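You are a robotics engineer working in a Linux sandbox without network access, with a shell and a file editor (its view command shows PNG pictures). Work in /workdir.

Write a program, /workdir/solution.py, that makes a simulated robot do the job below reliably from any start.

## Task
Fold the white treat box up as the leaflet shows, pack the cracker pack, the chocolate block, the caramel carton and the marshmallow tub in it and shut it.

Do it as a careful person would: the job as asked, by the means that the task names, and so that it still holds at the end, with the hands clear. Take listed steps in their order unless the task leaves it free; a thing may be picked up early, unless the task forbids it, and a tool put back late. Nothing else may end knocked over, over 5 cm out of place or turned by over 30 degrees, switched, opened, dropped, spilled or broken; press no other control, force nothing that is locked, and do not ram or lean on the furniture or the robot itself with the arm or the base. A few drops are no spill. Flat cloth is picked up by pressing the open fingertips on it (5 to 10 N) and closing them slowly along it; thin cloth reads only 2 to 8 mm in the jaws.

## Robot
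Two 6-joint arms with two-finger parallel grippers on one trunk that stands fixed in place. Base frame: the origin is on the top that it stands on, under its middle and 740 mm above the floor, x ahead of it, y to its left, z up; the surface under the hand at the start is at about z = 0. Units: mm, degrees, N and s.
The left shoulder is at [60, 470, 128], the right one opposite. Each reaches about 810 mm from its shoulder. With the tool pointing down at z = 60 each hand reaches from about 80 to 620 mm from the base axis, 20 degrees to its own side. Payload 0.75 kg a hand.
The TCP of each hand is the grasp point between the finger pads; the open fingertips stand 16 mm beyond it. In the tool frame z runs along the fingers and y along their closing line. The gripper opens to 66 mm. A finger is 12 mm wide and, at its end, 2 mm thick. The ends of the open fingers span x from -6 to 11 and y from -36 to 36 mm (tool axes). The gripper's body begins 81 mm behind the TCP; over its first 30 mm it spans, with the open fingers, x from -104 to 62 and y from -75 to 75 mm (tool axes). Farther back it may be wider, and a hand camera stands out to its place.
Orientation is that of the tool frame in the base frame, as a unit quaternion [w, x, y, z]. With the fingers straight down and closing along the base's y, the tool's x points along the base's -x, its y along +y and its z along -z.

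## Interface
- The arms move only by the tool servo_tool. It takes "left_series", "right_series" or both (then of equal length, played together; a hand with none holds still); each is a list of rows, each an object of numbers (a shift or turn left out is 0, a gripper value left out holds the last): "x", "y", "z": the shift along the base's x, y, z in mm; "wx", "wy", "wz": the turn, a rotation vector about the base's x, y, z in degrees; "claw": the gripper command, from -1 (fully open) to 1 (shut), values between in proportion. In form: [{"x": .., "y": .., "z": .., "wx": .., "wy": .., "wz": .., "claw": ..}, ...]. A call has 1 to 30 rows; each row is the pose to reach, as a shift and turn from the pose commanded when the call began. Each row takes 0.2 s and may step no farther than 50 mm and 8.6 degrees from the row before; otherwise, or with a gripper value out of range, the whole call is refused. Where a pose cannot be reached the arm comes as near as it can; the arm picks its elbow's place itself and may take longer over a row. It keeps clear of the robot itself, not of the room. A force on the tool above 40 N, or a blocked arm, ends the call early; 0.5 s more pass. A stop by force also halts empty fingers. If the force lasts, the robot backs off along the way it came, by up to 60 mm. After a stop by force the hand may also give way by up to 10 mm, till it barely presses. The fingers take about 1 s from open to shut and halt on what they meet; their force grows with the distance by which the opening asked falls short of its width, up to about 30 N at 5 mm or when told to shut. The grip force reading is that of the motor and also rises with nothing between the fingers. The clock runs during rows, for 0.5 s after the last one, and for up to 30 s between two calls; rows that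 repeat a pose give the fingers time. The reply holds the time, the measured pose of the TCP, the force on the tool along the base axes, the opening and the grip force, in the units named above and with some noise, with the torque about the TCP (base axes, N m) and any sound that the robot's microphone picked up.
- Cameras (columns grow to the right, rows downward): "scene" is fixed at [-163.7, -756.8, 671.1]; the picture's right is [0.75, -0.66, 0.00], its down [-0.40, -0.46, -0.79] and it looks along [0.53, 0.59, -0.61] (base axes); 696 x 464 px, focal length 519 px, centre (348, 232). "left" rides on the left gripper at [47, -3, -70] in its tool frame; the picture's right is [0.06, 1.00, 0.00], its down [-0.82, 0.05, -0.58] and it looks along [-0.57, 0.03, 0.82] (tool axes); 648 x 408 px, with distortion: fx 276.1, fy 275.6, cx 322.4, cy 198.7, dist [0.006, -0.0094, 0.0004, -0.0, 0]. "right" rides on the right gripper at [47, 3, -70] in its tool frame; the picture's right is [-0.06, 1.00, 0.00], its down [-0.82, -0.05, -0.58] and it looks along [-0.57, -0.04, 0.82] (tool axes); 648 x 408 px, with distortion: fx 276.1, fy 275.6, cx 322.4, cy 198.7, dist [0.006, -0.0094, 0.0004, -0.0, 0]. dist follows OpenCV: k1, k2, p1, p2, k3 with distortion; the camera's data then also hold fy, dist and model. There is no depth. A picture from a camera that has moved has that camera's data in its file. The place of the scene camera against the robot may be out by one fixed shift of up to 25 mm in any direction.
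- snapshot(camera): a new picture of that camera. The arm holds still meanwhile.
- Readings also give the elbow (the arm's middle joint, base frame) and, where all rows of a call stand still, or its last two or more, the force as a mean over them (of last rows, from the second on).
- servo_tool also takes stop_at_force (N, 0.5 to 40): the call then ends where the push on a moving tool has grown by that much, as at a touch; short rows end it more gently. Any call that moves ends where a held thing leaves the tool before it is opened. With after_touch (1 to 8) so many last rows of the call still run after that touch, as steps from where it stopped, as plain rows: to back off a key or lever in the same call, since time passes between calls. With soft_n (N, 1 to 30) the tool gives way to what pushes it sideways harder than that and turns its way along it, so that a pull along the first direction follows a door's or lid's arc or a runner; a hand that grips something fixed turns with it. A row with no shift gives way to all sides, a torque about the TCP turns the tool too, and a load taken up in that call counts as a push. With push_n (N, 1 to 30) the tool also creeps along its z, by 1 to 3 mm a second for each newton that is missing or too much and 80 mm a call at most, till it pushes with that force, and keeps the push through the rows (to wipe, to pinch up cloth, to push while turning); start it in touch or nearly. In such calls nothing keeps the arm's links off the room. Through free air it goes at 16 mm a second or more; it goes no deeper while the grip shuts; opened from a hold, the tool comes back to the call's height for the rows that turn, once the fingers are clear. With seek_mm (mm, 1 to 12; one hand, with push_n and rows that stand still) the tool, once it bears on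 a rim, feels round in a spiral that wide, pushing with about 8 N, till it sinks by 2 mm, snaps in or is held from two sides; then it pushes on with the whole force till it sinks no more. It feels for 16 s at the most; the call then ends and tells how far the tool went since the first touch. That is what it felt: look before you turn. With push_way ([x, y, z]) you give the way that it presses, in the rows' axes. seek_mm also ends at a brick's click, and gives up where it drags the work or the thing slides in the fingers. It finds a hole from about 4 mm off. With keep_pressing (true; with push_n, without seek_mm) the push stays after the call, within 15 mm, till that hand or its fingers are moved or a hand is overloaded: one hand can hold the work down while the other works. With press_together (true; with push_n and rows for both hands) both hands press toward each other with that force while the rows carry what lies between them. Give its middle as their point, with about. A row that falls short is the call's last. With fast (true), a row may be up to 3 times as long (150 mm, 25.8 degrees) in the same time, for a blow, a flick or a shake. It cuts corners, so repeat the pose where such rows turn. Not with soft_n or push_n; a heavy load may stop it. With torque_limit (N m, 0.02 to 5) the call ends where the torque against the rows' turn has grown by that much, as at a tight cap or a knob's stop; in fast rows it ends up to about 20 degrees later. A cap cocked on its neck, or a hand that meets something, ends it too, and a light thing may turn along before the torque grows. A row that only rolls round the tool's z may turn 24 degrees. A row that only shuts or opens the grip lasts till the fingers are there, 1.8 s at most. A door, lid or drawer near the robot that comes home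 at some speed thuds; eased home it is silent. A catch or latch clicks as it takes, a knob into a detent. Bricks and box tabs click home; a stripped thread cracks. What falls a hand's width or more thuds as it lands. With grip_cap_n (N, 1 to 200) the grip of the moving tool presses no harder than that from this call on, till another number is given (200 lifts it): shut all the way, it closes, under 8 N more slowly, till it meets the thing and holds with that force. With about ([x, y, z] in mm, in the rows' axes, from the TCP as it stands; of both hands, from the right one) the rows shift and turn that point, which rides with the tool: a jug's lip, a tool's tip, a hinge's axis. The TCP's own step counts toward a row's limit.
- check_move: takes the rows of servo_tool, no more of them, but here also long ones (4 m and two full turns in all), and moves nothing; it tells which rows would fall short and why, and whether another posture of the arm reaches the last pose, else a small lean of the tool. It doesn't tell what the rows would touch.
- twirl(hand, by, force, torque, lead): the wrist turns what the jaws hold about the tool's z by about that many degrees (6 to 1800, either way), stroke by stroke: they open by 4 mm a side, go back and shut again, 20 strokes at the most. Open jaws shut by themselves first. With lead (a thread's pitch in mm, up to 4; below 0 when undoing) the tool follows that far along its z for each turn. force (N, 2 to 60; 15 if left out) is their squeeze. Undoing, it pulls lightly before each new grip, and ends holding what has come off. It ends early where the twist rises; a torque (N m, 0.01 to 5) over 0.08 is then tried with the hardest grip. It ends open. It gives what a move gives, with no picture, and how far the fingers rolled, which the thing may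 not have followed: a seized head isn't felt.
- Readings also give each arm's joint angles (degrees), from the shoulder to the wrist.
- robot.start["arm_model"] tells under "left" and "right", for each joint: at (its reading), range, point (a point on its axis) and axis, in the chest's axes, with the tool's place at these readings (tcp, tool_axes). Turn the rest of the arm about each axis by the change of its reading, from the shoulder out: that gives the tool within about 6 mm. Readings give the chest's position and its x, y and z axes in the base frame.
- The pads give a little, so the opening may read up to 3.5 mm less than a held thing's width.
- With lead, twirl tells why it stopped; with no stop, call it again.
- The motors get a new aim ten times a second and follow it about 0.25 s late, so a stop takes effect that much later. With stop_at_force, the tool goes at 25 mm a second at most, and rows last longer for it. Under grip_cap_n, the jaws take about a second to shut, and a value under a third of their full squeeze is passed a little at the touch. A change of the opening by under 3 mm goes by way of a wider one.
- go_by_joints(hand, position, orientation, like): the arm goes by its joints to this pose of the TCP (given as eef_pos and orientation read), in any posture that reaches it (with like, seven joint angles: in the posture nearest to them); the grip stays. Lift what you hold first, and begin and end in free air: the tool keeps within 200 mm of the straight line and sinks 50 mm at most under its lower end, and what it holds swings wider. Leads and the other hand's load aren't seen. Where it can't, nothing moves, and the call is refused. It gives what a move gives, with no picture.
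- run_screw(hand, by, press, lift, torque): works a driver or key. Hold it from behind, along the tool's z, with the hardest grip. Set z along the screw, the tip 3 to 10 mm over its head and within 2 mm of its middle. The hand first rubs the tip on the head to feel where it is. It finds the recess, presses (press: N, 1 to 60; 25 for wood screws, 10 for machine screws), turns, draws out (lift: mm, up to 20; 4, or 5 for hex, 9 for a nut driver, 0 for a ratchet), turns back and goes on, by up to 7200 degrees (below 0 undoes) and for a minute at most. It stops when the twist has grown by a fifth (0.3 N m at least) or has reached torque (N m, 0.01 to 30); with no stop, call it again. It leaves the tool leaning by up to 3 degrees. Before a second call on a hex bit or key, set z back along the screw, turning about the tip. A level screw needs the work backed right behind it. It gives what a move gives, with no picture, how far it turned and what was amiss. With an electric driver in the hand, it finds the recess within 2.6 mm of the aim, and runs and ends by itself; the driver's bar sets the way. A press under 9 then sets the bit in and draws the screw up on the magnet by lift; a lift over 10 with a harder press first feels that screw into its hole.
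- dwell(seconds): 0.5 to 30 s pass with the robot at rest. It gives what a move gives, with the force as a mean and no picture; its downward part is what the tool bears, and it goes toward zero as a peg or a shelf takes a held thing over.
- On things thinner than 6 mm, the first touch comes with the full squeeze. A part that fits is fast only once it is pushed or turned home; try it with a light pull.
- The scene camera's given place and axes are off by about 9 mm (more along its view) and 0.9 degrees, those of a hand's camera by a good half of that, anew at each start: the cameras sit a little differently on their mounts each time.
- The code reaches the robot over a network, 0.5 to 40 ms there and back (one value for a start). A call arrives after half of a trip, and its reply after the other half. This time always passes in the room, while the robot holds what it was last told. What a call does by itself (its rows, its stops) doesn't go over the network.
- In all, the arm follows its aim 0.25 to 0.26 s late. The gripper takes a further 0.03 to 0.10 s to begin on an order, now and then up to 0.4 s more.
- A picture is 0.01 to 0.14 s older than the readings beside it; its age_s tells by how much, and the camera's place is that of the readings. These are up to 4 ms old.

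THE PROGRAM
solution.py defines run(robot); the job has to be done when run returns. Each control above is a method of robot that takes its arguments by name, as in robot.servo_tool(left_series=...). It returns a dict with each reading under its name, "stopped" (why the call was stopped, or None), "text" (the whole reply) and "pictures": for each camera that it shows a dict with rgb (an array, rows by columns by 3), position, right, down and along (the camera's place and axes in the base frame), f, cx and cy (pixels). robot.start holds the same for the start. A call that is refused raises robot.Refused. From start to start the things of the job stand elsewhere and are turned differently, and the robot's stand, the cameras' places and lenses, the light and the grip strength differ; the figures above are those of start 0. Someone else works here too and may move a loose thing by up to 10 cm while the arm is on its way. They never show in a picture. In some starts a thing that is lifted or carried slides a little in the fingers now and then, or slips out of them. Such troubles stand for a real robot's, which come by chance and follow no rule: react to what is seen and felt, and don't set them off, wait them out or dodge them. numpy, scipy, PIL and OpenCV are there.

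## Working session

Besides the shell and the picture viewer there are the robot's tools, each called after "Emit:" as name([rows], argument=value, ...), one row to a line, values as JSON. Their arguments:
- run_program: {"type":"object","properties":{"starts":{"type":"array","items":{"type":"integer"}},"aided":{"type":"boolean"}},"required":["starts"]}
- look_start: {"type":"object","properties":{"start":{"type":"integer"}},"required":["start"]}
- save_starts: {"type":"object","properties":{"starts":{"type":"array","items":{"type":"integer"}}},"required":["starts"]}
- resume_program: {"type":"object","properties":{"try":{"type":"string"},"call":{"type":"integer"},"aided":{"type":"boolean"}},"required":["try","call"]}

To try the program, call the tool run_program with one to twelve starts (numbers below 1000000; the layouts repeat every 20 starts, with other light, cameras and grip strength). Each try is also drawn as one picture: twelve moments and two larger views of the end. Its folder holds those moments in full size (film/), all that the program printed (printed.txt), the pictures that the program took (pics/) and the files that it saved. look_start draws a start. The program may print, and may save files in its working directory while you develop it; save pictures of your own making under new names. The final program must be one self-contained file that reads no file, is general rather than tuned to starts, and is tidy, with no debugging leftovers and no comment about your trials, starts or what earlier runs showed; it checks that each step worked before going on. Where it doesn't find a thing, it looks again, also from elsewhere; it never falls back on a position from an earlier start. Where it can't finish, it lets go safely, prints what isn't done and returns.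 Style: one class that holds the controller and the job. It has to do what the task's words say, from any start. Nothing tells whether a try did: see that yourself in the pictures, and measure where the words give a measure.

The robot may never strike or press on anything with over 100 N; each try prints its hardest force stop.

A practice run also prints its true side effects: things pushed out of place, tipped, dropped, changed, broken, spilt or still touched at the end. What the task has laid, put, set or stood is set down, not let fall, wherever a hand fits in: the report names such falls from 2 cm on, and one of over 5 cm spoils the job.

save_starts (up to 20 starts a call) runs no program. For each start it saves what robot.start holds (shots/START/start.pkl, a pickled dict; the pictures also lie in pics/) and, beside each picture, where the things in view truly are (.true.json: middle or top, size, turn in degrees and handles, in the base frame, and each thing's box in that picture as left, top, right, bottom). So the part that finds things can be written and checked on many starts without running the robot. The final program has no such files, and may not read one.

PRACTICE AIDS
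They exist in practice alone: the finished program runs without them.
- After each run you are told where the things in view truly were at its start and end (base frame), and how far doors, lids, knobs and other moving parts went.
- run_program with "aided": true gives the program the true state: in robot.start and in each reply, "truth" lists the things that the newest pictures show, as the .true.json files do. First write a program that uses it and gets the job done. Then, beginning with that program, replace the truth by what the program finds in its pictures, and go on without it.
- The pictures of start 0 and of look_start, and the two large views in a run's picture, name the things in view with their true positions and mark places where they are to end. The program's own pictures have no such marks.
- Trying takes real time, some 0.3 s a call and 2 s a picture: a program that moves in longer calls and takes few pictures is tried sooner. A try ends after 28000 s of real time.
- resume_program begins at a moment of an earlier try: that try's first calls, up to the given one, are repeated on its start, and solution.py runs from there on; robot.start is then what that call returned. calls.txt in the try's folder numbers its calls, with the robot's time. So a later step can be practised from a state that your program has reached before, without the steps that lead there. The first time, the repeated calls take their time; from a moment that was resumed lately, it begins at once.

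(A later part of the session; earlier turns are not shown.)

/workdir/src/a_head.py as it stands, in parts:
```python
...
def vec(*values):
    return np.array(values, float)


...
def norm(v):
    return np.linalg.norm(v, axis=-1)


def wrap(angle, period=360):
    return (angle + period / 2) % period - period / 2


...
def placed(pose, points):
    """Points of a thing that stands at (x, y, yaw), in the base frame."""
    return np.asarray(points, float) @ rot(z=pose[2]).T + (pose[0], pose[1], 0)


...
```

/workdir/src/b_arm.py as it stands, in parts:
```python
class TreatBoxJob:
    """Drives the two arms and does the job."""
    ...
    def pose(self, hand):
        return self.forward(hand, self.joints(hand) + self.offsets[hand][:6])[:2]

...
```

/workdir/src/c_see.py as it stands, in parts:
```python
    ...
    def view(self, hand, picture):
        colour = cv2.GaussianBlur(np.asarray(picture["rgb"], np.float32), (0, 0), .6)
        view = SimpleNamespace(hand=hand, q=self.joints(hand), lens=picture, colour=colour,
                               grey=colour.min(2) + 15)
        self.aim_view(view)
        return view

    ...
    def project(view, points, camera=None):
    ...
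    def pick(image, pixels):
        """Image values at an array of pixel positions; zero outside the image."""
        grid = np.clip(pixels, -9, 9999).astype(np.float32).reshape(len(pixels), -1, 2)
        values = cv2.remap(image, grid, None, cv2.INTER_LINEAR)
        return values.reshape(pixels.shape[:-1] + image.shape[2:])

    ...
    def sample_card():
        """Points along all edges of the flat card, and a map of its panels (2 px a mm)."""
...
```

View /workdir/tmp/a.png

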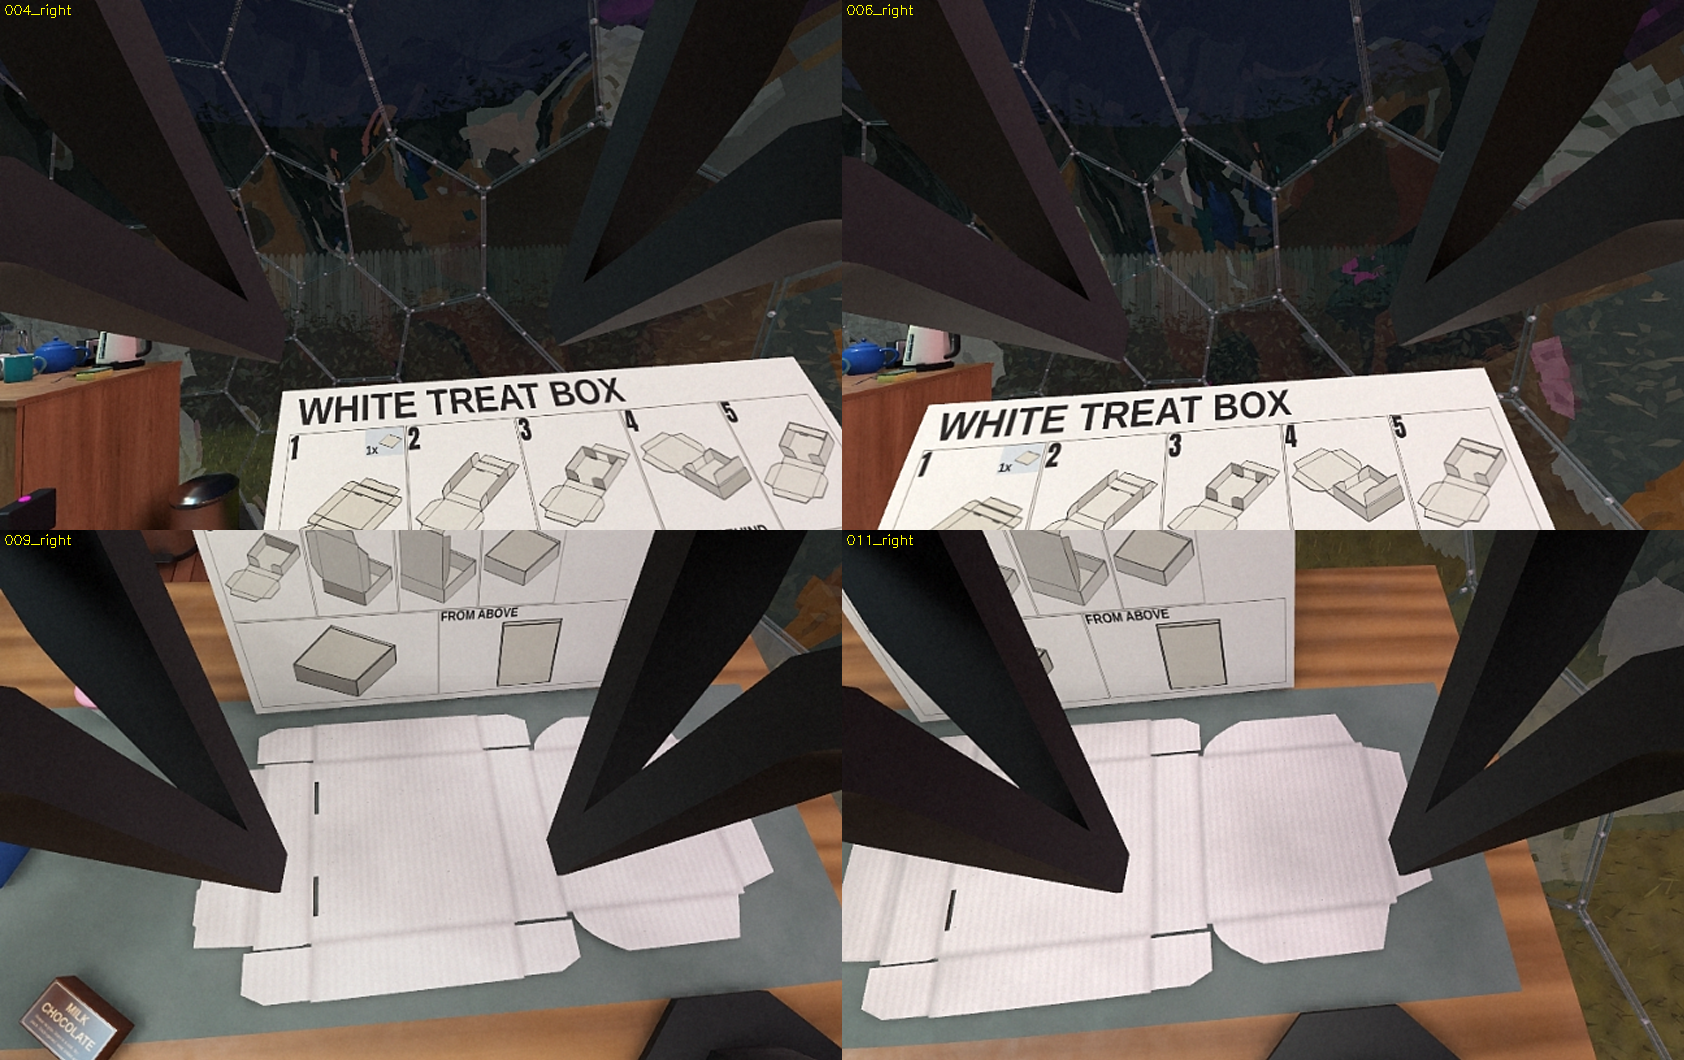

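```bash
cd /workdir/src; cat > load.py <<'E'
import pickle,sys,time,glob,json,os
exec(''.join(open(f).read() for f in sorted(glob.glob('/workdir/src/[a-h]_*.py'))))
np.set_printoptions(precision=1,suppress=True,linewidth=200)
def job(l):
    J=TreatBoxJob.__new__(TreatBoxJob); vars(J).update(pickle.loads(l['state'])[0]); J.rim,J.card_map=RIM; return J
RIM=TreatBoxJob.sample_card()
def load(d,only=None,final=True):
    """job at the end of a try, and its views (each with .n, .tbox, .tang, .log)"""
    L=pickle.load(open(d+'/log.pkl','rb')); J=job(L[-1]); V=[]
    files=sorted(glob.glob(d+'/pics/*.png'),key=lambda f:int(os.path.basename(f).split('_')[0])); snaps=[l for l in L if l['tag']=='snap']; files=files[len(files)-len(snaps):]; k=0
    for l in L:
        if 'left_eef_pos' in l: J.reading=l
        if l['tag']=='snap':
            (h,p),=l['pictures'].items(); f=files[k]; k+=1
            if h=='scene' or only and not only(l['n']): continue
            p=dict(p,rgb=cv2.imread(f)[...,::-1]); v=J.view(h,p); v.n=l['n']; v.tbox=l['tbox']; v.tang=l['tang']; v.log=l; v.file=f; V.append(v)
    return J,V,L
def mont(ims,cols,sc=1,out='/workdir/tmp/a.png'):
    ims=[np.ascontiguousarray(i) for i in ims]
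    while len(ims)%cols: ims.append(ims[0]*0)
    cv2.imwrite(out,cv2.resize(np.vstack([np.hstack(ims[k:k+cols]) for k in range(0,len(ims),cols)]).clip(0,255).astype('u1')[...,::-1],None,fx=sc,fy=sc,interpolation=cv2.INTER_AREA))
E
cat > st.py <<'E'
import sys,pickle,glob
L=pickle.load(open(glob.glob(f'/workdir/runs/{sys.argv[1]}*/log.pkl')[0],'rb'))
l=[l for l in L if l['n']==int(sys.argv[2])][-1]
open('/workdir/src/state.py','w').write('STATE=%r\n'%l['state'].hex())
E
cat > t2.py <<'E'
from load import *
ims=[]
for d in sorted(glob.glob('../runs/048_*')):
    J,V,L=load(d,lambda n:n>62)
    grid=np.stack(np.meshgrid(np.arange(650,-30,-2.),np.arange(520,-220,-2.),12,indexing='ij'),-1)[:,:,0]
    best=np.zeros(grid.shape[:2]); im=np.zeros(grid.shape)
    for v in V:
        px=J.project(v,grid); w=J.pick(v.free,px)*(v.place[2]/norm(grid-v.place))**4; m=w>best; best[m]=w[m]; im[m]=J.pick(v.colour,px)[m]
    ims.append(im)
mont(ims,4)
E
python3 t2.py
```

```text
(no output)
```

View /workdir/tmp/a.png

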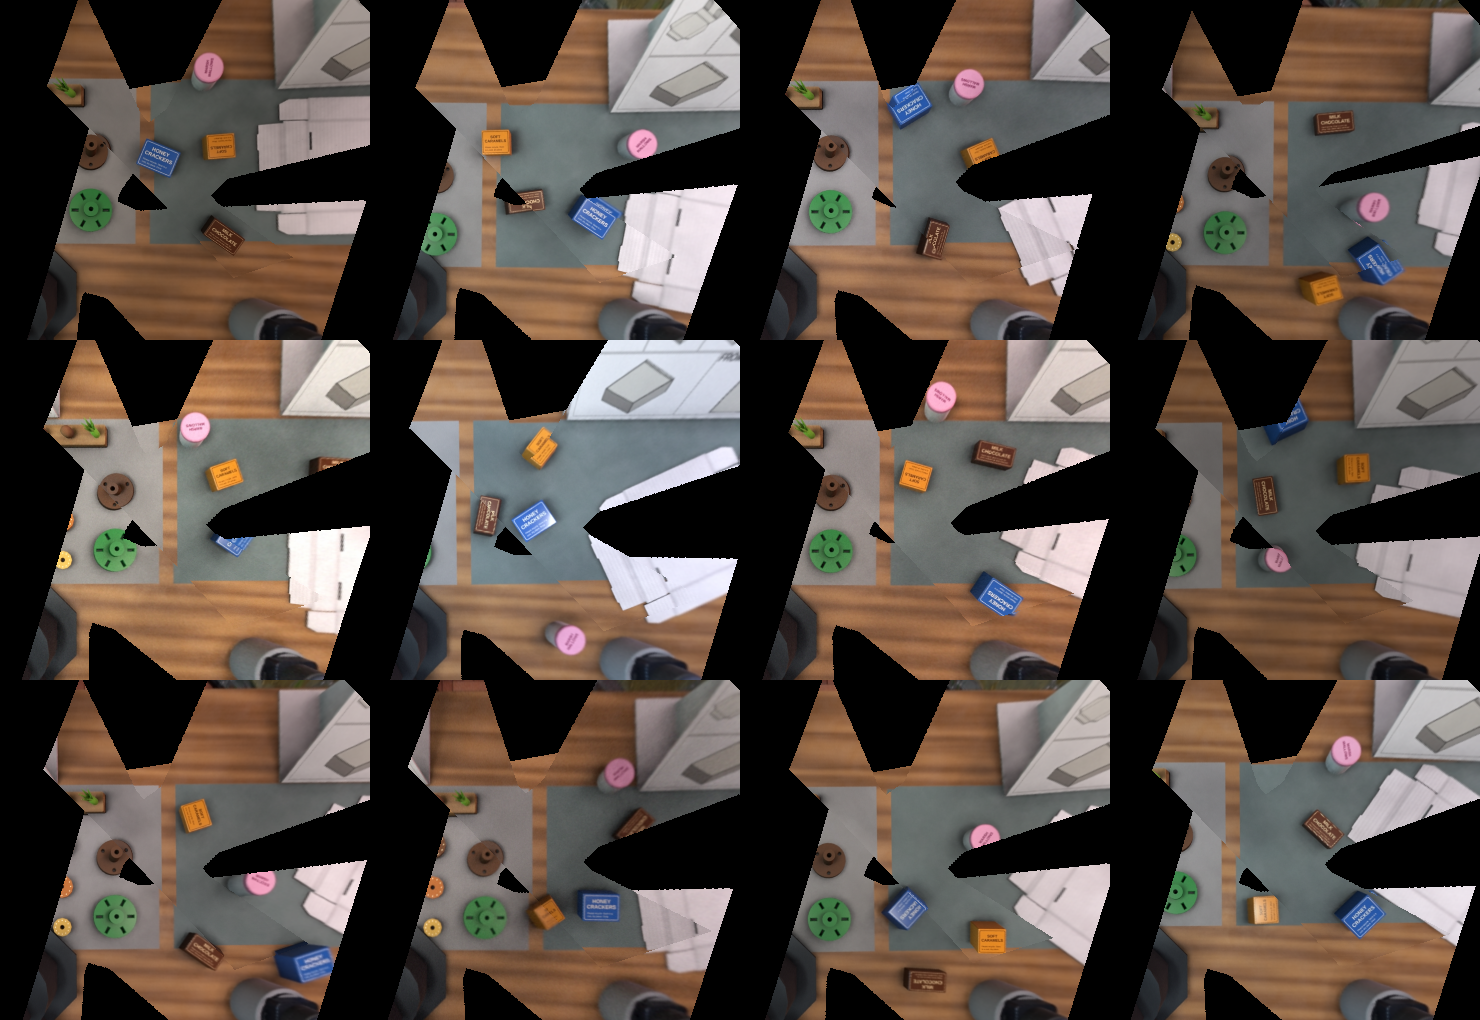

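```bash
cd /workdir/src; cat > t2.py <<'E'
from load import *
J,V,L=load('../runs/048_start103')
print([(v.n,v.hand[0],os.path.basename(v.file)[:3]) for v in V])
mont([(v.colour*(.5+.5*v.free[...,None]))[::-1,::-1] for v in V[:4]+V[-8:]],4,.6)
E
python3 t2.py
```

```text
[(4, 'r', '005'), (6, 'r', '007'), (8, 'r', '010'), (10, 'r', '012'), (13, 'l', '017'), (15, 'l', '019'), (17, 'l', '022'), (19, 'l', '024'), (21, 'l', '026'), (23, 'l', '029'), (25, 'l', '031'), (27, 'l', '033'), (29, 'l', '036'), (32, 'r', '040'), (34, 'r', '042'), (36, 'r', '045'), (38, 'r', '047'), (40, 'r', '050'), (42, 'r', '052'), (44, 'r', '055'), (46, 'r', '057'), (48, 'r', '060'), (51, 'l', '064'), (53, 'l', '066'), (55, 'l', '068'), (57, 'l', '071'), (60, 'l', '075'), (62, 'l', '077'), (64, 'l', '079'), (66, 'l', '082')]
```

View /workdir/tmp/a.png

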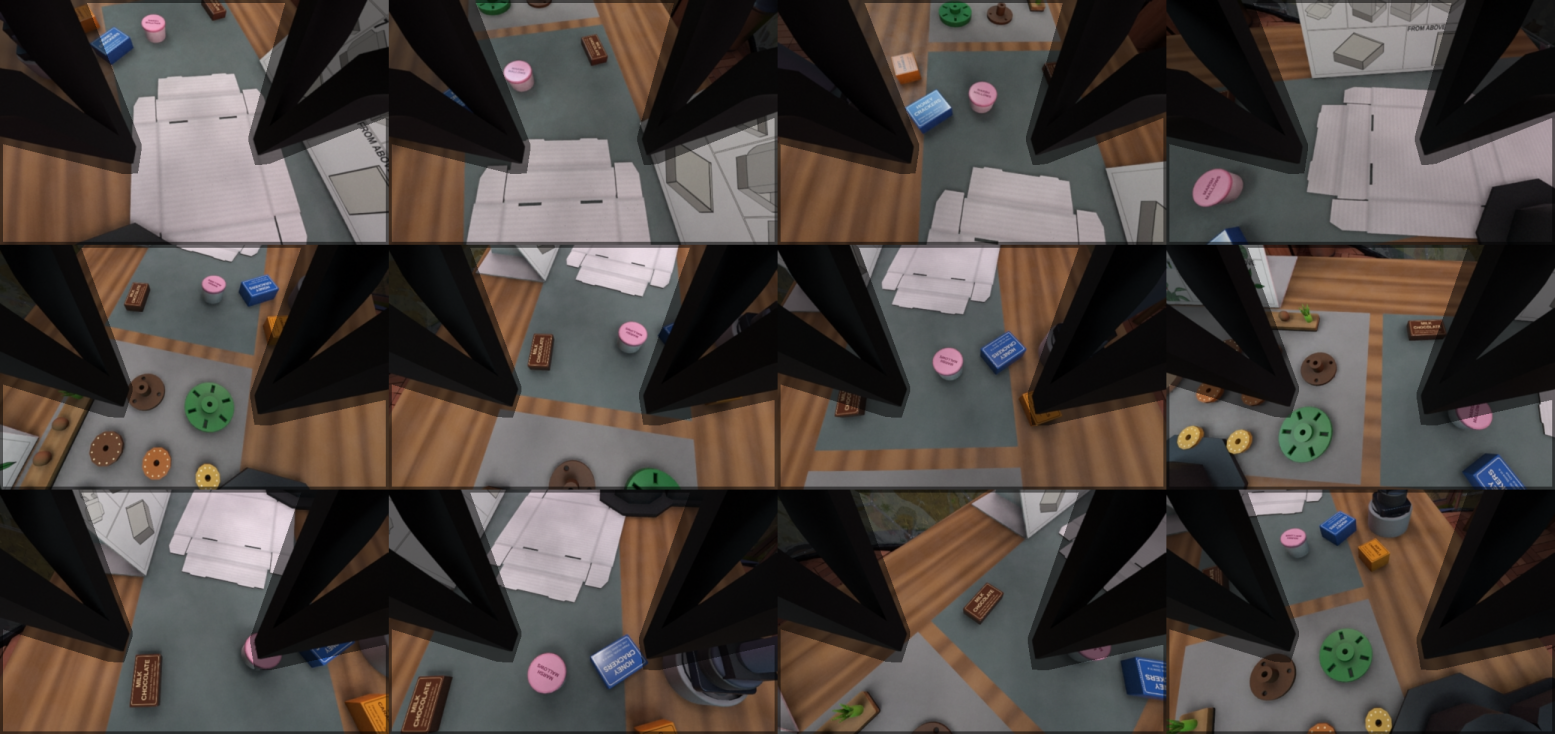

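```bash
cd /workdir/src; cat > t2.py <<'E'
from load import *
D=[]
for d in sorted(glob.glob('../runs/048_*')):
    J,V,L=load(d); T={}
    for l in L:
        for t in l.get('truth',[]):
            if t['name'] in('cracker pack','chocolate block','caramel carton','marshmallow tub'): T[t['name']]=t
    white={}
    for h in HANDS:
        P=placed(J.box,[(x,y,3) for x in range(-80,81,20) for y in range(-80,81,20)])
        white[h]=np.median(np.vstack([J.pick(v.colour,J.project(v,P))[J.pick(v.free,J.project(v,P))>.9] for v in V if v.hand==h]),0)
    D.append((d,T,white)); print(d[-3:],white)
    if len(D)==1: print(T); rows=[]
    row=[]
    for n in sorted(T):
        t=T[n]; g=np.stack(np.meshgrid(np.arange(-50,50.),np.arange(40,-40,-1.),t['size'][2]),-1)[:,:,0]; P=placed((*t['centre'][:2],t['yaw']),g)
        vs=sorted([v for v in V if J.pick(v.free,J.project(v,P)).mean()>.95],key=lambda v:norm(v.place-P[40,50]))
        row+=[J.pick(v.colour,J.project(v,P))*230/white[v.hand] for v in (vs[0],vs[1%len(vs)],vs[len(vs)//2],vs[-1])]
    rows+=row
mont(rows,16); pickle.dump(D,open('../tmp/treats.pkl','wb'))
E
python3 t2.py
```

```text
100 {'left': array([183.3, 165.5, 164.8], dtype=float32), 'right': array([197.1, 178.3, 179.6], dtype=float32)}
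{'cracker pack': {'name': 'cracker pack', 'centre': [333.0, 206.0, 15.0], 'size': [70.0, 52.0, 30.0], 'yaw': -112.0, 'tilt': 0, 'foot_top_z': [0.0, 30.0]}, 'chocolate block': {'name': 'chocolate block', 'centre': [180.0, 76.0, 10.0], 'size': [74.0, 40.0, 19.0], 'yaw': -125.0, 'tilt': 0, 'foot_top_z': [0.0, 19.0]}, 'caramel carton': {'name': 'caramel carton', 'centre': [356.0, 88.0, 15.0], 'size': [52.0, 46.0, 30.0], 'yaw': 95.0, 'tilt': 0, 'foot_top_z': [0.0, 30.0]}, 'marshmallow tub': {'name': 'marshmallow tub', 'centre': [500.0, 114.0, 18.0], 'size': [54.0, 54.0, 36.0], 'yaw': -9.0, 'tilt': 0, 'foot_top_z': [0.0, 36.0]}}
101 {'left': array([242.6, 231.7, 239.7], dtype=float32), 'right': array([202.6, 187.1, 191.5], dtype=float32)}
102 {'left': array([218.6, 202.9, 211.8], dtype=float32), 'right': array([196.5, 184. , 191.9], dtype=float32)}
103 {'left': array([187.4, 174.9, 182.4], dtype=float32), 'right': array([183.4, 171.2, 174.7], dtype=float32)}
104 {'left': array([238.9, 223.8, 221.8], dtype=float32), 'right': array([223.3, 213.3, 216.6], dtype=float32)}
105 {'left': array([248.1, 247.1, 254.3], dtype=float32), 'right': array([253.4, 246.1, 254.5], dtype=float32)}
106 {'left': array([220.7, 199.3, 200.9], dtype=float32), 'right': array([210.6, 200.2, 214.2], dtype=float32)}
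107 {'left': array([182.5, 171.1, 175. ], dtype=float32), 'right': array([189.9, 173.8, 176.4], dtype=float32)}
108 {'left': array([217.8, 196. , 199.7], dtype=float32), 'right': array([251.9, 220.4, 222.7], dtype=float32)}
109 {'left': array([186.2, 170.1, 174.5], dtype=float32), 'right': array([213.2, 198.7, 207.8], dtype=float32)}
113 {'left': array([218., 202., 205.], dtype=float32), 'right': array([185.1, 169.9, 169.4], dtype=float32)}
114 {'left': array([223.3, 214.5, 221.5], dtype=float32), 'right': array([233.7, 223.8, 228.1], dtype=float32)}
```

View /workdir/tmp/a.png

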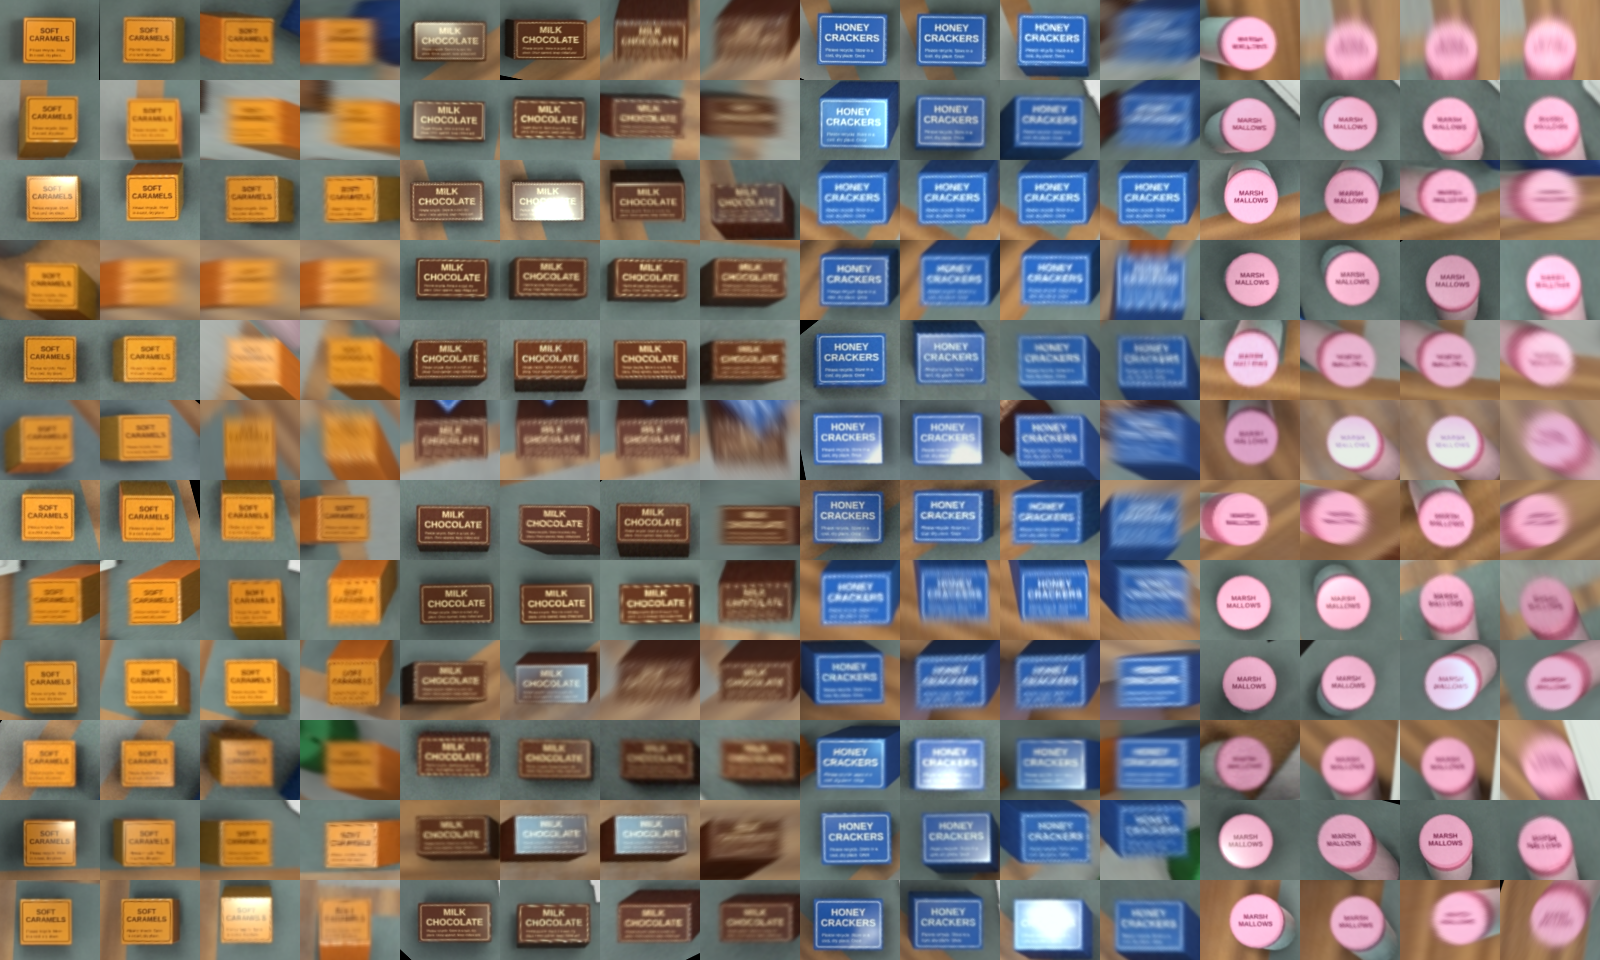

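```bash
cd /workdir/src; cat > t2.py <<'E'
from load import *
D=pickle.load(open('../tmp/treats.pkl','rb')); P={}
for d,T,white in D:
    J,V,L=load(d)
    for n in sorted(T):
        t=T[n]; g=np.stack(np.meshgrid(np.arange(-45,45.1,.25),np.arange(35,-35.1,-.25),t['size'][2]),-1)[:,:,0]; Q=placed((*t['centre'][:2],t['yaw']),g)
        for v in V:
            if norm(v.place-Q[140,180])<290 and J.pick(v.free,J.project(v,Q[::8,::8])).mean()>.95: P.setdefault(n,[]).append(J.pick(v.colour,J.project(v,Q))*230/white[v.hand])
out=[]
for n,ims in P.items():
    ref=np.median(ims,0).astype('f4'); sx,sy=[t for t in [D[0][1][n]]][0]['size'][:2]; mask=np.zeros(ref.shape[:2],'u1'); mask[140-int(2*sy)-4:140+int(2*sy)+4,180-int(2*sx)-4:180+int(2*sx)+4]=1
    bp=lambda i:(cv2.GaussianBlur(i.mean(2),(0,0),3)-cv2.GaussianBlur(i.mean(2),(0,0),16)).astype('f4')
    for it in range(3):
        al=[]
        for im in ims:
            try: c,W=cv2.findTransformECC(bp(ref),bp(im),np.eye(2,3,dtype='f4'),cv2.MOTION_EUCLIDEAN,(3,40,1e-4),mask,1)
            except: continue
            if c>.7: al.append(cv2.warpAffine(im,W,ref.shape[1::-1],flags=cv2.WARP_INVERSE_MAP|1))
        ref=np.median(al,0).astype('f4')
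    print(n,len(ims),len(al),np.median(ref[140-60:140+60,180-70:180+70],(0,1))/230*100,np.mean(ref[140-60:140+60,180-60:180+60],(0,1))/230*100); r=ref.copy(); r[20::40,::4]=255; r[::4,20::40]=255; out.append(r)
mont(out,4)
E
python3 t2.py
```

```text
caramel carton 9 8 [95.9 63.1 21.4] [90.9 59.3 20.4]
cracker pack 11 5 [35.9 52.8 78.9] [41.7 58.3 82.2]
marshmallow tub 8 7 [104.8  78.5  90.1] [99.7 73.1 85.1]
numpy/_core/fromnumeric.py:3860: RuntimeWarning: Mean of empty slice.
  return _methods._mean(a, axis=axis, dtype=dtype,
numpy/_core/_methods.py:144: RuntimeWarning: invalid value encountered in scalar divide
  ret = ret.dtype.type(ret / rcount)
Traceback (most recent call last):
  File "/workdir/src/t2.py", line 20, in <module>
    print(n,len(ims),len(al),np.median(ref[140-60:140+60,180-70:180+70],(0,1))/230*100,np.mean(ref[140-60:140+60,180-60:180+60],(0,1))/230*100); r=ref.copy(); r[20::40,::4]=255; r[::4,20::40]=255; out.append(r)
                                       ~~~^^^^^^^^^^^^^^^^^^^^^^^^^^^^^
IndexError: invalid index to scalar variable.
```

View /workdir/tmp/a.png

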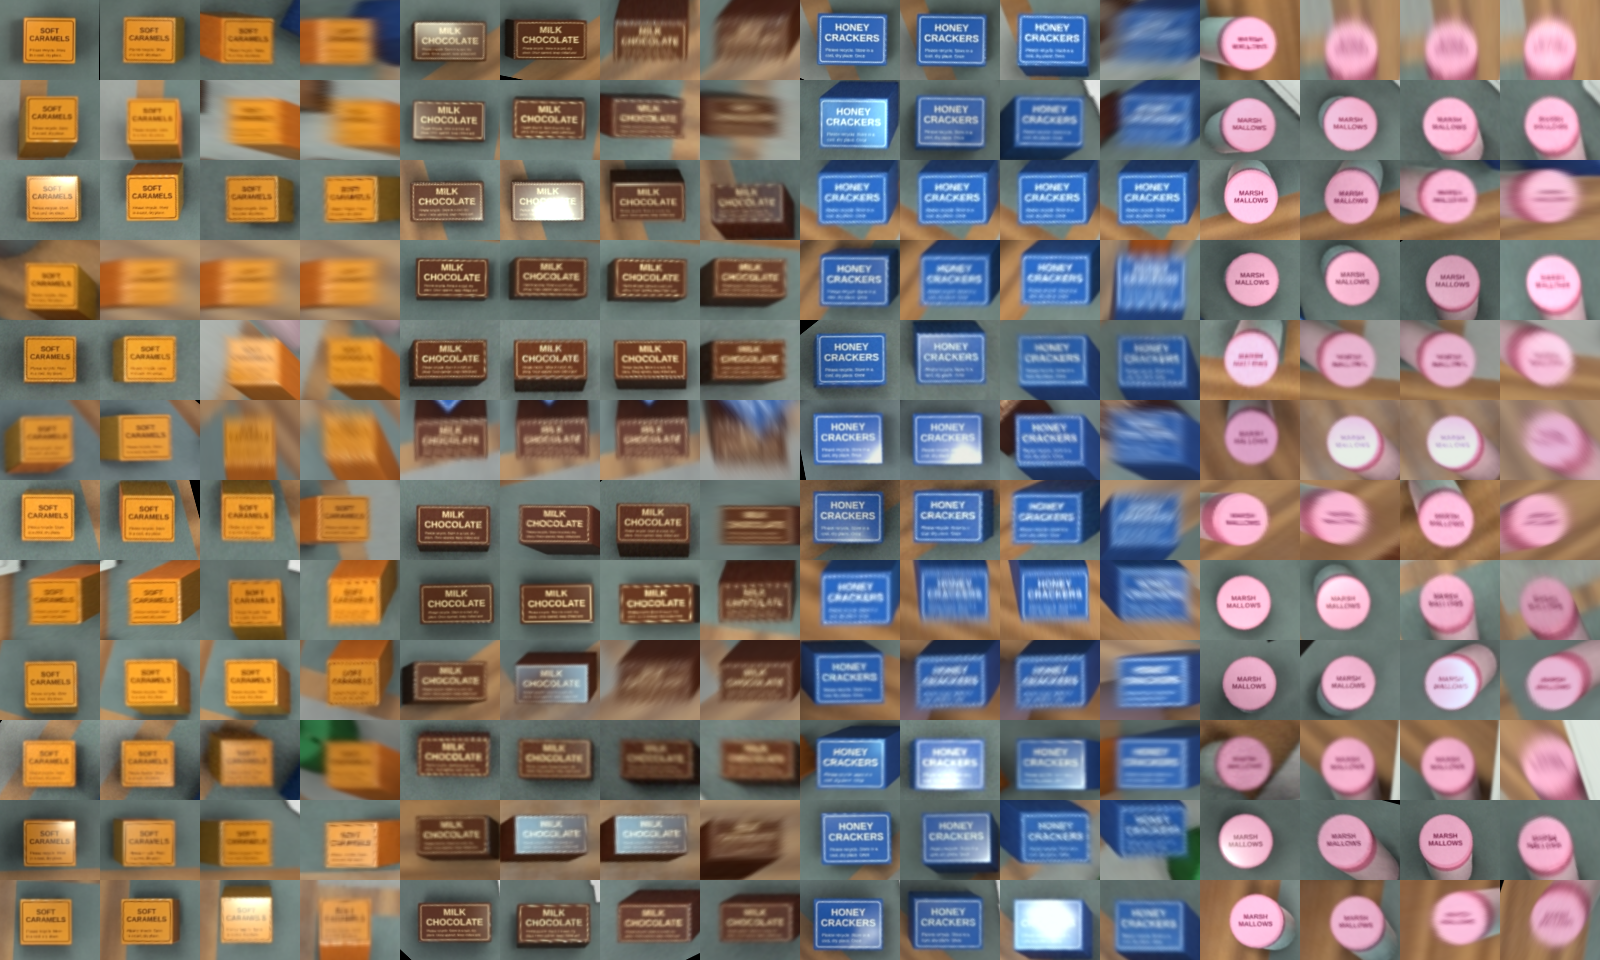

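```bash
cd /workdir/src; python3 - <<'E'
s=open('t2.py').read()
s=s.replace("P.setdefault(n,[]).append(J.pick(v.colour,J.project(v,Q))*230/white[v.hand])","P.setdefault(n,[]).append((norm(v.place-Q[140,180]),(J.pick(v.colour,J.project(v,Q))*230/white[v.hand]).astype('f4')))").replace("<290","<330")
s=s.replace("ref=np.median(ims,0).astype('f4');","ims=[i for _,i in sorted(ims,key=lambda a:a[0])]; ref=ims[0];").replace("c>.7","c>.55")
open('t2.py','w').write(s)
E
python3 t2.py
```

```text
caramel carton 23 11 [94.6 63.3 20.4] [89.6 58.9 19.2]
chocolate block 23 7 [51.6 37.3 27.7] [56.  41.3 30.6]
cracker pack 24 9 [45.4 60.  82.4] [47.4 61.1 83. ]
marshmallow tub 16 9 [105.1  80.7  92.3] [100.7  74.8  87. ]
```

View /workdir/tmp/a.png

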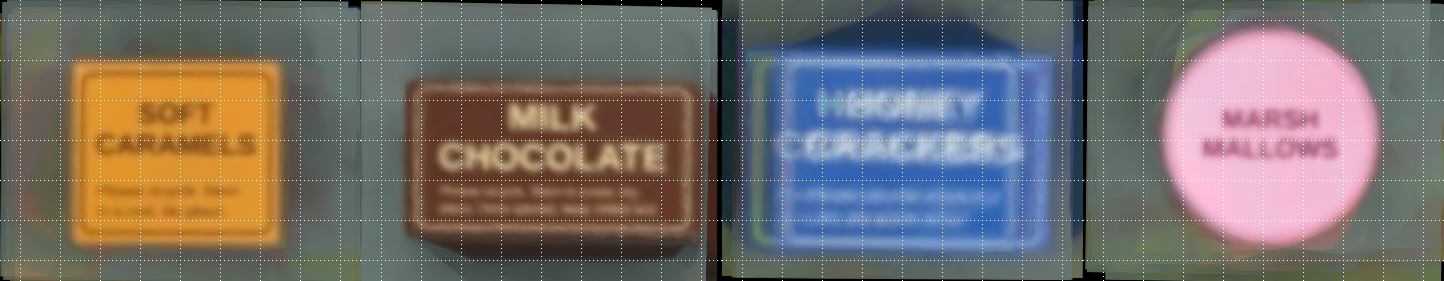

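```bash
cd /workdir/src; python3 - <<'E'
s=open('a_head.py').read()
s+='''
# The treats: size, colour against the white card, light (1) or dark (-1) print, and the lines of
# print on their tops as (half length, place, height).
TREATS = {
    "marshmallow tub": SimpleNamespace(
        size=(54, 54, 36), colour=(1, .73, .86), ink=-1, lines=((12, 4, 5), (17, -3, 5))),
    "cracker pack": SimpleNamespace(
        size=(70, 52, 30), colour=(.4, .56, .8), ink=1,
        lines=((17, 12.5, 7), (27, 2, 7), (24, -10.5, 1), (24, -16, 1))),
    "caramel carton": SimpleNamespace(
        size=(52, 46, 30), colour=(.9, .6, .21), ink=-1,
        lines=((9.5, 10, 5), (20, 2, 5), (18, -9, 1), (18, -14.5, 1))),
    "chocolate block": SimpleNamespace(
        size=(74, 40, 19), colour=(.54, .38, .28), ink=1,
        lines=((11, 10.5, 6.5), (28, .5, 6.5), (26, -8, 1), (26, -12.5, 1))),
}
TUB = "marshmallow tub"
'''
open('a_head.py','w').write(s)
E
cat > d_treats.py <<'E'

    # ------------------------------------------------------------------ finding the treats

    def plan(self, view, centre, radius, z, cell):
        """A square of the plane at height z as a view shows it: points, colours, free part."""
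        span = np.arange(-radius, radius, cell)
        grid = np.stack(np.meshgrid(centre[0] + span, centre[1] + span, z), -1)[:, :, 0]
        pixels = self.project(view, grid)
        return (grid, self.pick(view.colour, pixels) / self.white[view.hand],
                self.pick(view.free, pixels))

    @staticmethod
    def label(name, yaw, cell):
        """The print on a treat's top, turned by yaw."""
        treat, ink = TREATS[name], np.zeros((361, 361), np.float32)
        for half, y, height in treat.lines:
            corners = np.rint(180 + 4 * np.array([(-half, y - height / 2), (half, y + height / 2)]))
            cv2.rectangle(ink, *corners.astype(int), 1, -1)
        if name != TUB:
            frame = 2 * np.array(treat.size[:2]) - 12
            cv2.rectangle(ink, 180 - frame, 180 + frame, 1, 5)
        half = int((24 if name == TUB else norm(vec(*treat.size[:2])) / 2 - 3) / cell)
        turn = cv2.getRotationMatrix2D((180, 180), -yaw, 1 / (4 * cell))
        turn[:, 2] += half - 180
        return cv2.warpAffine(cv2.GaussianBlur(ink, (0, 0), 6), turn, (2 * half + 1,) * 2)

    def match_treat(self, view, name, centre, radius, cell=2.):
        """Best match of a treat's print and colour near a place: its score and pose."""
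        treat = TREATS[name]
        grid, colour, free = self.plan(view, centre, radius + 45, treat.size[2], cell)
        shade = np.log(colour + .05)
        ink = cv2.morphologyEx(treat.ink * shade[..., :2].mean(2), cv2.MORPH_TOPHAT,
                               cv2.getStructuringElement(cv2.MORPH_ELLIPSE, (int(11 / cell) | 1,) * 2))
        ink = cv2.GaussianBlur(ink * free, (0, 0), 1.2 / cell)
        off = np.log(cv2.GaussianBlur(colour, (0, 0), 7 / cell) + .05) - np.log(vec(*treat.colour) + .05)
        hue = norm(off - off.mean(2, keepdims=True))
        likeness = cv2.GaussianBlur(free / (1 + (hue / .2) ** 2 + (off.mean(2) / .4) ** 2),
                                    (0, 0), 7 / cell)
        best = 0, None
        for yaw in np.arange(0, 360, 4 * cell):
            label = self.label(name, yaw, cell)
            match = np.pad(cv2.matchTemplate(ink, label, cv2.TM_CCOEFF_NORMED), len(label) // 2)
            score = match * (.6 + .4 * likeness)
            if score.max() > best[0]:
                best = score.max(), vec(*grid.reshape(-1, 3)[score.argmax(), :2], yaw), match.flat[score.argmax()], likeness.flat[score.argmax()]
        return best
E
cat > t3.py <<'E'
from load import *
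D=pickle.load(open('../tmp/treats.pkl','rb')); R=[]; t0=time.time()
for d,T,white in D[int(sys.argv[1])::2]:
    J,V,L=load(d); J.white=white
    for v in V[1:4]+V[-8:]:
        for n in T:
            t=T[n]; c=vec(*t['centre']); g,_,f=J.plan(v,c,25,t['size'][2],5)
            b=J.match_treat(v,n,v.place,380)
            a=J.match_treat(v,n,c,15)
            if a[1] is None: a=(0,vec(0,0,0),0,0)
            R.append((int(d[-3:]),v.n,n,norm(v.place-c),f.mean(),a[0],a[2],a[3],norm(a[1][:2]-c[:2]),wrap(a[1][2]-t['yaw']),b[0],b[2],b[3],norm(b[1][:2]-c[:2]),b[1]))
pickle.dump(R,open(f'../tmp/t3_{sys.argv[1]}.pkl','wb')); print(time.time()-t0)
E
cat > t3b.py <<'E'
import pickle,numpy as np
np.set_printoptions(precision=2,suppress=True,linewidth=200)
R=sum([pickle.load(open(f'../tmp/t3_{k}.pkl','rb')) for k in (0,1)],[])
for n in sorted({r[2] for r in R}):
    A=np.array([r[3:14] for r in R if r[2]==n]); print(n)
    for lo,hi in((0,330),(330,400),(400,480)):
        m=(A[:,0]>lo)&(A[:,0]<=hi)&(A[:,1]>.98); print(' ',lo,m.sum(),*[k+str(np.percentile(abs(A[m,i]),q)) for k,i,q in(('sc',2,[0,10,50]),('ncc',3,[0,10,50]),('col',4,[0,10,50]),('err',5,[50,100]),('yaw',6,[50,90]))])
    F=sorted([r for r in R if r[2]==n and r[13]>35],key=lambda r:-r[10])[:4]; print('  false',*[(r[0],r[1],np.array(r[10:13]),r[14][:2].round()) .__repr__().replace('array','') for r in F])
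E
python3 t3.py 0 & python3 t3.py 1; wait; python3 t3b.py
```

```text
133.7790367603302
136.1697280406952
caramel carton
  0 20 sc[0.32 0.34 0.51] ncc[0.4  0.43 0.54] col[0.14 0.34 0.79] err[ 4.   12.17] yaw[  2.  176.3]
  330 22 sc[0.27 0.31 0.55] ncc[0.42 0.42 0.68] col[0.06 0.13 0.55] err[ 4.24 31.05] yaw[  2. 176.]
  400 14 sc[0.36 0.41 0.59] ncc[0.51 0.53 0.67] col[0.27 0.37 0.65] err[ 2.83 12.65] yaw[1.5 3. ]
  false (108, 64, ([0.6, 1. , 0. ]), ([127., 141.])) (101, 6, ([0.6, 1. , 0. ]), ([-76., -47.])) (114, 62, ([0.6, 1. , 0. ]), ([ -36., -321.])) (109, 6, ([0.6, 1. , 0. ]), ([ 17., -47.]))
chocolate block
  0 16 sc[0.32 0.56 0.81] ncc[0.49 0.74 0.88] col[0.11 0.39 0.85] err[4.   6.32] yaw[3. 4.]
  330 22 sc[0.5  0.76 0.82] ncc[0.73 0.78 0.87] col[0.2  0.78 0.86] err[2.83 6.32] yaw[3.  3.9]
  400 10 sc[0.49 0.52 0.77] ncc[0.75 0.8  0.82] col[0.13 0.14 0.8 ] err[4.47 6.32] yaw[3. 4.]
  false (109, 8, ([0.63, 0.65, 0.9 ]), ([   7., -198.])) (106, 8, ([0.62, 0.65, 0.89]), ([  50., -215.])) (100, 55, ([0.62, 0.66, 0.86]), ([ -5., 155.])) (108, 8, ([0.62, 0.68, 0.76]), ([  12., -199.]))
cracker pack
  0 19 sc[0.49 0.64 0.78] ncc[0.7  0.78 0.85] col[0.22 0.5  0.81] err[4.   6.32] yaw[1. 3.]
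  330 24 sc[0.16 0.53 0.79] ncc[0.23 0.71 0.85] col[0.2  0.39 0.81] err[ 4.   24.08] yaw[2. 3.]
  400 18 sc[0.63 0.7  0.78] ncc[0.73 0.76 0.82] col[0.44 0.77 0.88] err[4.24 6.32] yaw[2. 3.]
  false (100, 6, ([0.6, 1. , 0. ]), ([ 497., -388.])) (100, 10, ([0.6, 1. , 0. ]), ([ 370., -576.])) (100, 60, ([0.6, 1. , 0. ]), ([  58., -223.])) (100, 62, ([0.6, 1. , 0. ]), ([ -49., -170.]))
marshmallow tub
  0 12 sc[0.77 0.77 0.87] ncc[0.79 0.82 0.88] col[0.84 0.91 0.97] err[2.83 6.  ] yaw[3.  4.9]
  330 19 sc[0.76 0.82 0.87] ncc[0.84 0.87 0.9 ] col[0.64 0.85 0.95] err[2.83 8.  ] yaw[2.  4.2]
  400 16 sc[0.58 0.82 0.85] ncc[0.71 0.83 0.87] col[0.54 0.88 0.96] err[4.   8.49] yaw[2. 4.]
  false (105, 60, ([0.6, 1. , 0. ]), ([652., -76.])) (101, 8, ([0.6, 1. , 0. ]), ([-190.,  -69.])) (107, 60, ([0.6, 1. , 0. ]), ([ 6., -5.])) (114, 62, ([0.6, 1. , 0. ]), ([-136., -123.]))
```

```bash
cd /workdir/src; python3 - <<'E'
s=open('d_treats.py').read()
i=s.index('    def match_treat')
s=s[:i]+'''    def match_treat(self, view, name, centre, radius, cell=2.):
        """Best match of a treat's print and colour near a place: its score and pose."""
        treat = TREATS[name]
        grid, colour, free = self.plan(view, centre, radius + 45, treat.size[2], cell)

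        def blur(image, width):
            return cv2.GaussianBlur(image, (0, 0), width / cell)

        red = colour[..., 0] + .1
        paper = cv2.morphologyEx(red, cv2.MORPH_OPEN if treat.ink > 0 else cv2.MORPH_CLOSE,
                                 cv2.getStructuringElement(cv2.MORPH_ELLIPSE, (int(11 / cell) | 1,) * 2))
        ink = blur(abs(np.log(red / paper)) * free * ((paper > .8) | (treat.ink > 0)), 1.2)
        off = np.log((blur(colour, 7) + .05) / (vec(*treat.colour) + .05))
        likeness = blur(free / (1 + off.var(2) / .015 + off.mean(2) ** 2 / .16), 7)
        window = self.label(name, 0, cell).shape
        weight = (.55 + .45 * likeness) / np.sqrt(
            abs(cv2.blur(ink ** 2, window) - cv2.blur(ink, window) ** 2) + .025 ** 2)
        best = 0, None
        for yaw in np.arange(0, 360, 4 * cell):
            label = self.label(name, yaw, cell)
            match = cv2.matchTemplate(ink, label, cv2.TM_CCOEFF) / (label.size * label.std())
            score = np.pad(match, len(label) // 2) * weight
            if score.max() > best[0]:
                best = score.max(), vec(*grid.reshape(-1, 3)[score.argmax(), :2], yaw), 0, likeness.flat[score.argmax()]
        return best
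'''
open('d_treats.py','w').write(s)
E
sed -i 's/v.place,380)/v.place,330)\n            if b[1] is None: b=(0,vec(0,0,0),0,0)/' t3.py
python3 t3.py 0 & python3 t3.py 1; wait; python3 t3b.py
```

```text
102.2512412071228
106.27555823326111
caramel carton
  0 20 sc[0.33 0.43 0.64] ncc[0. 0. 0.] col[0.15 0.41 0.81] err[4.   6.32] yaw[1. 3.]
  330 22 sc[0.25 0.31 0.55] ncc[0. 0. 0.] col[0.05 0.13 0.6 ] err[4. 8.] yaw[2. 3.]
  400 14 sc[0.35 0.42 0.54] ncc[0. 0. 0.] col[0.25 0.38 0.68] err[4.   6.32] yaw[1. 3.]
  false (108, 62, ([0.36, 0.  , 0.05]), ([239.,  33.])) (106, 60, ([0.35, 0.  , 0.05]), ([525., 121.])) (103, 62, ([0.35, 0.  , 0.05]), ([229.,  17.])) (107, 55, ([0.35, 0.  , 0.05]), ([212., 190.]))
chocolate block
  0 16 sc[0.22 0.52 0.79] ncc[0. 0. 0.] col[0.12 0.4  0.85] err[4.   6.32] yaw[3. 4.]
  330 22 sc[0.44 0.73 0.79] ncc[0. 0. 0.] col[0.22 0.78 0.87] err[2.83 6.32] yaw[3.  3.9]
  400 10 sc[0.41 0.47 0.73] ncc[0. 0. 0.] col[0.14 0.15 0.8 ] err[4.47 6.32] yaw[3. 4.]
  false (102, 62, ([0.51, 0.  , 0.64]), ([-103.,  -63.])) (101, 60, ([0.42, 0.  , 0.9 ]), ([628.,  75.])) (109, 66, ([0.42, 0.  , 0.06]), ([203.,  58.])) (103, 55, ([0.41, 0.  , 0.5 ]), ([118., 104.]))
cracker pack
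  0 19 sc[0.43 0.61 0.78] ncc[0. 0. 0.] col[0.23 0.63 0.82] err[ 4.   18.87] yaw[1. 3.]
  330 24 sc[0.08 0.48 0.77] ncc[0. 0. 0.] col[0.28 0.41 0.82] err[ 4.   22.36] yaw[2. 3.]
  400 18 sc[0.58 0.66 0.75] ncc[0. 0. 0.] col[0.45 0.78 0.89] err[4.24 6.32] yaw[2. 3.]
  false (107, 53, ([0.46, 0.  , 0.52]), ([481., 205.])) (106, 53, ([0.42, 0.  , 0.05]), ([414.,  22.])) (106, 6, ([0.42, 0.  , 0.06]), ([412.,   5.])) (100, 66, ([0.41, 0.  , 0.05]), ([178.,  91.]))
marshmallow tub
  0 12 sc[0.63 0.75 0.8 ] ncc[0. 0. 0.] col[0.86 0.92 0.97] err[3.41 6.  ] yaw[3.  4.9]
  330 19 sc[0.54 0.66 0.76] ncc[0. 0. 0.] col[0.67 0.85 0.95] err[2.83 8.  ] yaw[2.  4.2]
  400 16 sc[0.38 0.6  0.72] ncc[0. 0. 0.] col[0.56 0.89 0.96] err[4.   8.49] yaw[2. 3.]
  false (114, 6, ([0.58, 0.  , 0.43]), ([ 585., -239.])) (102, 62, ([0.55, 0.  , 0.5 ]), ([ 153., -127.])) (104, 62, ([0.55, 0.  , 0.5 ]), ([ 240., -152.])) (105, 8, ([0.54, 0.  , 0.5 ]), ([179., -81.]))
```

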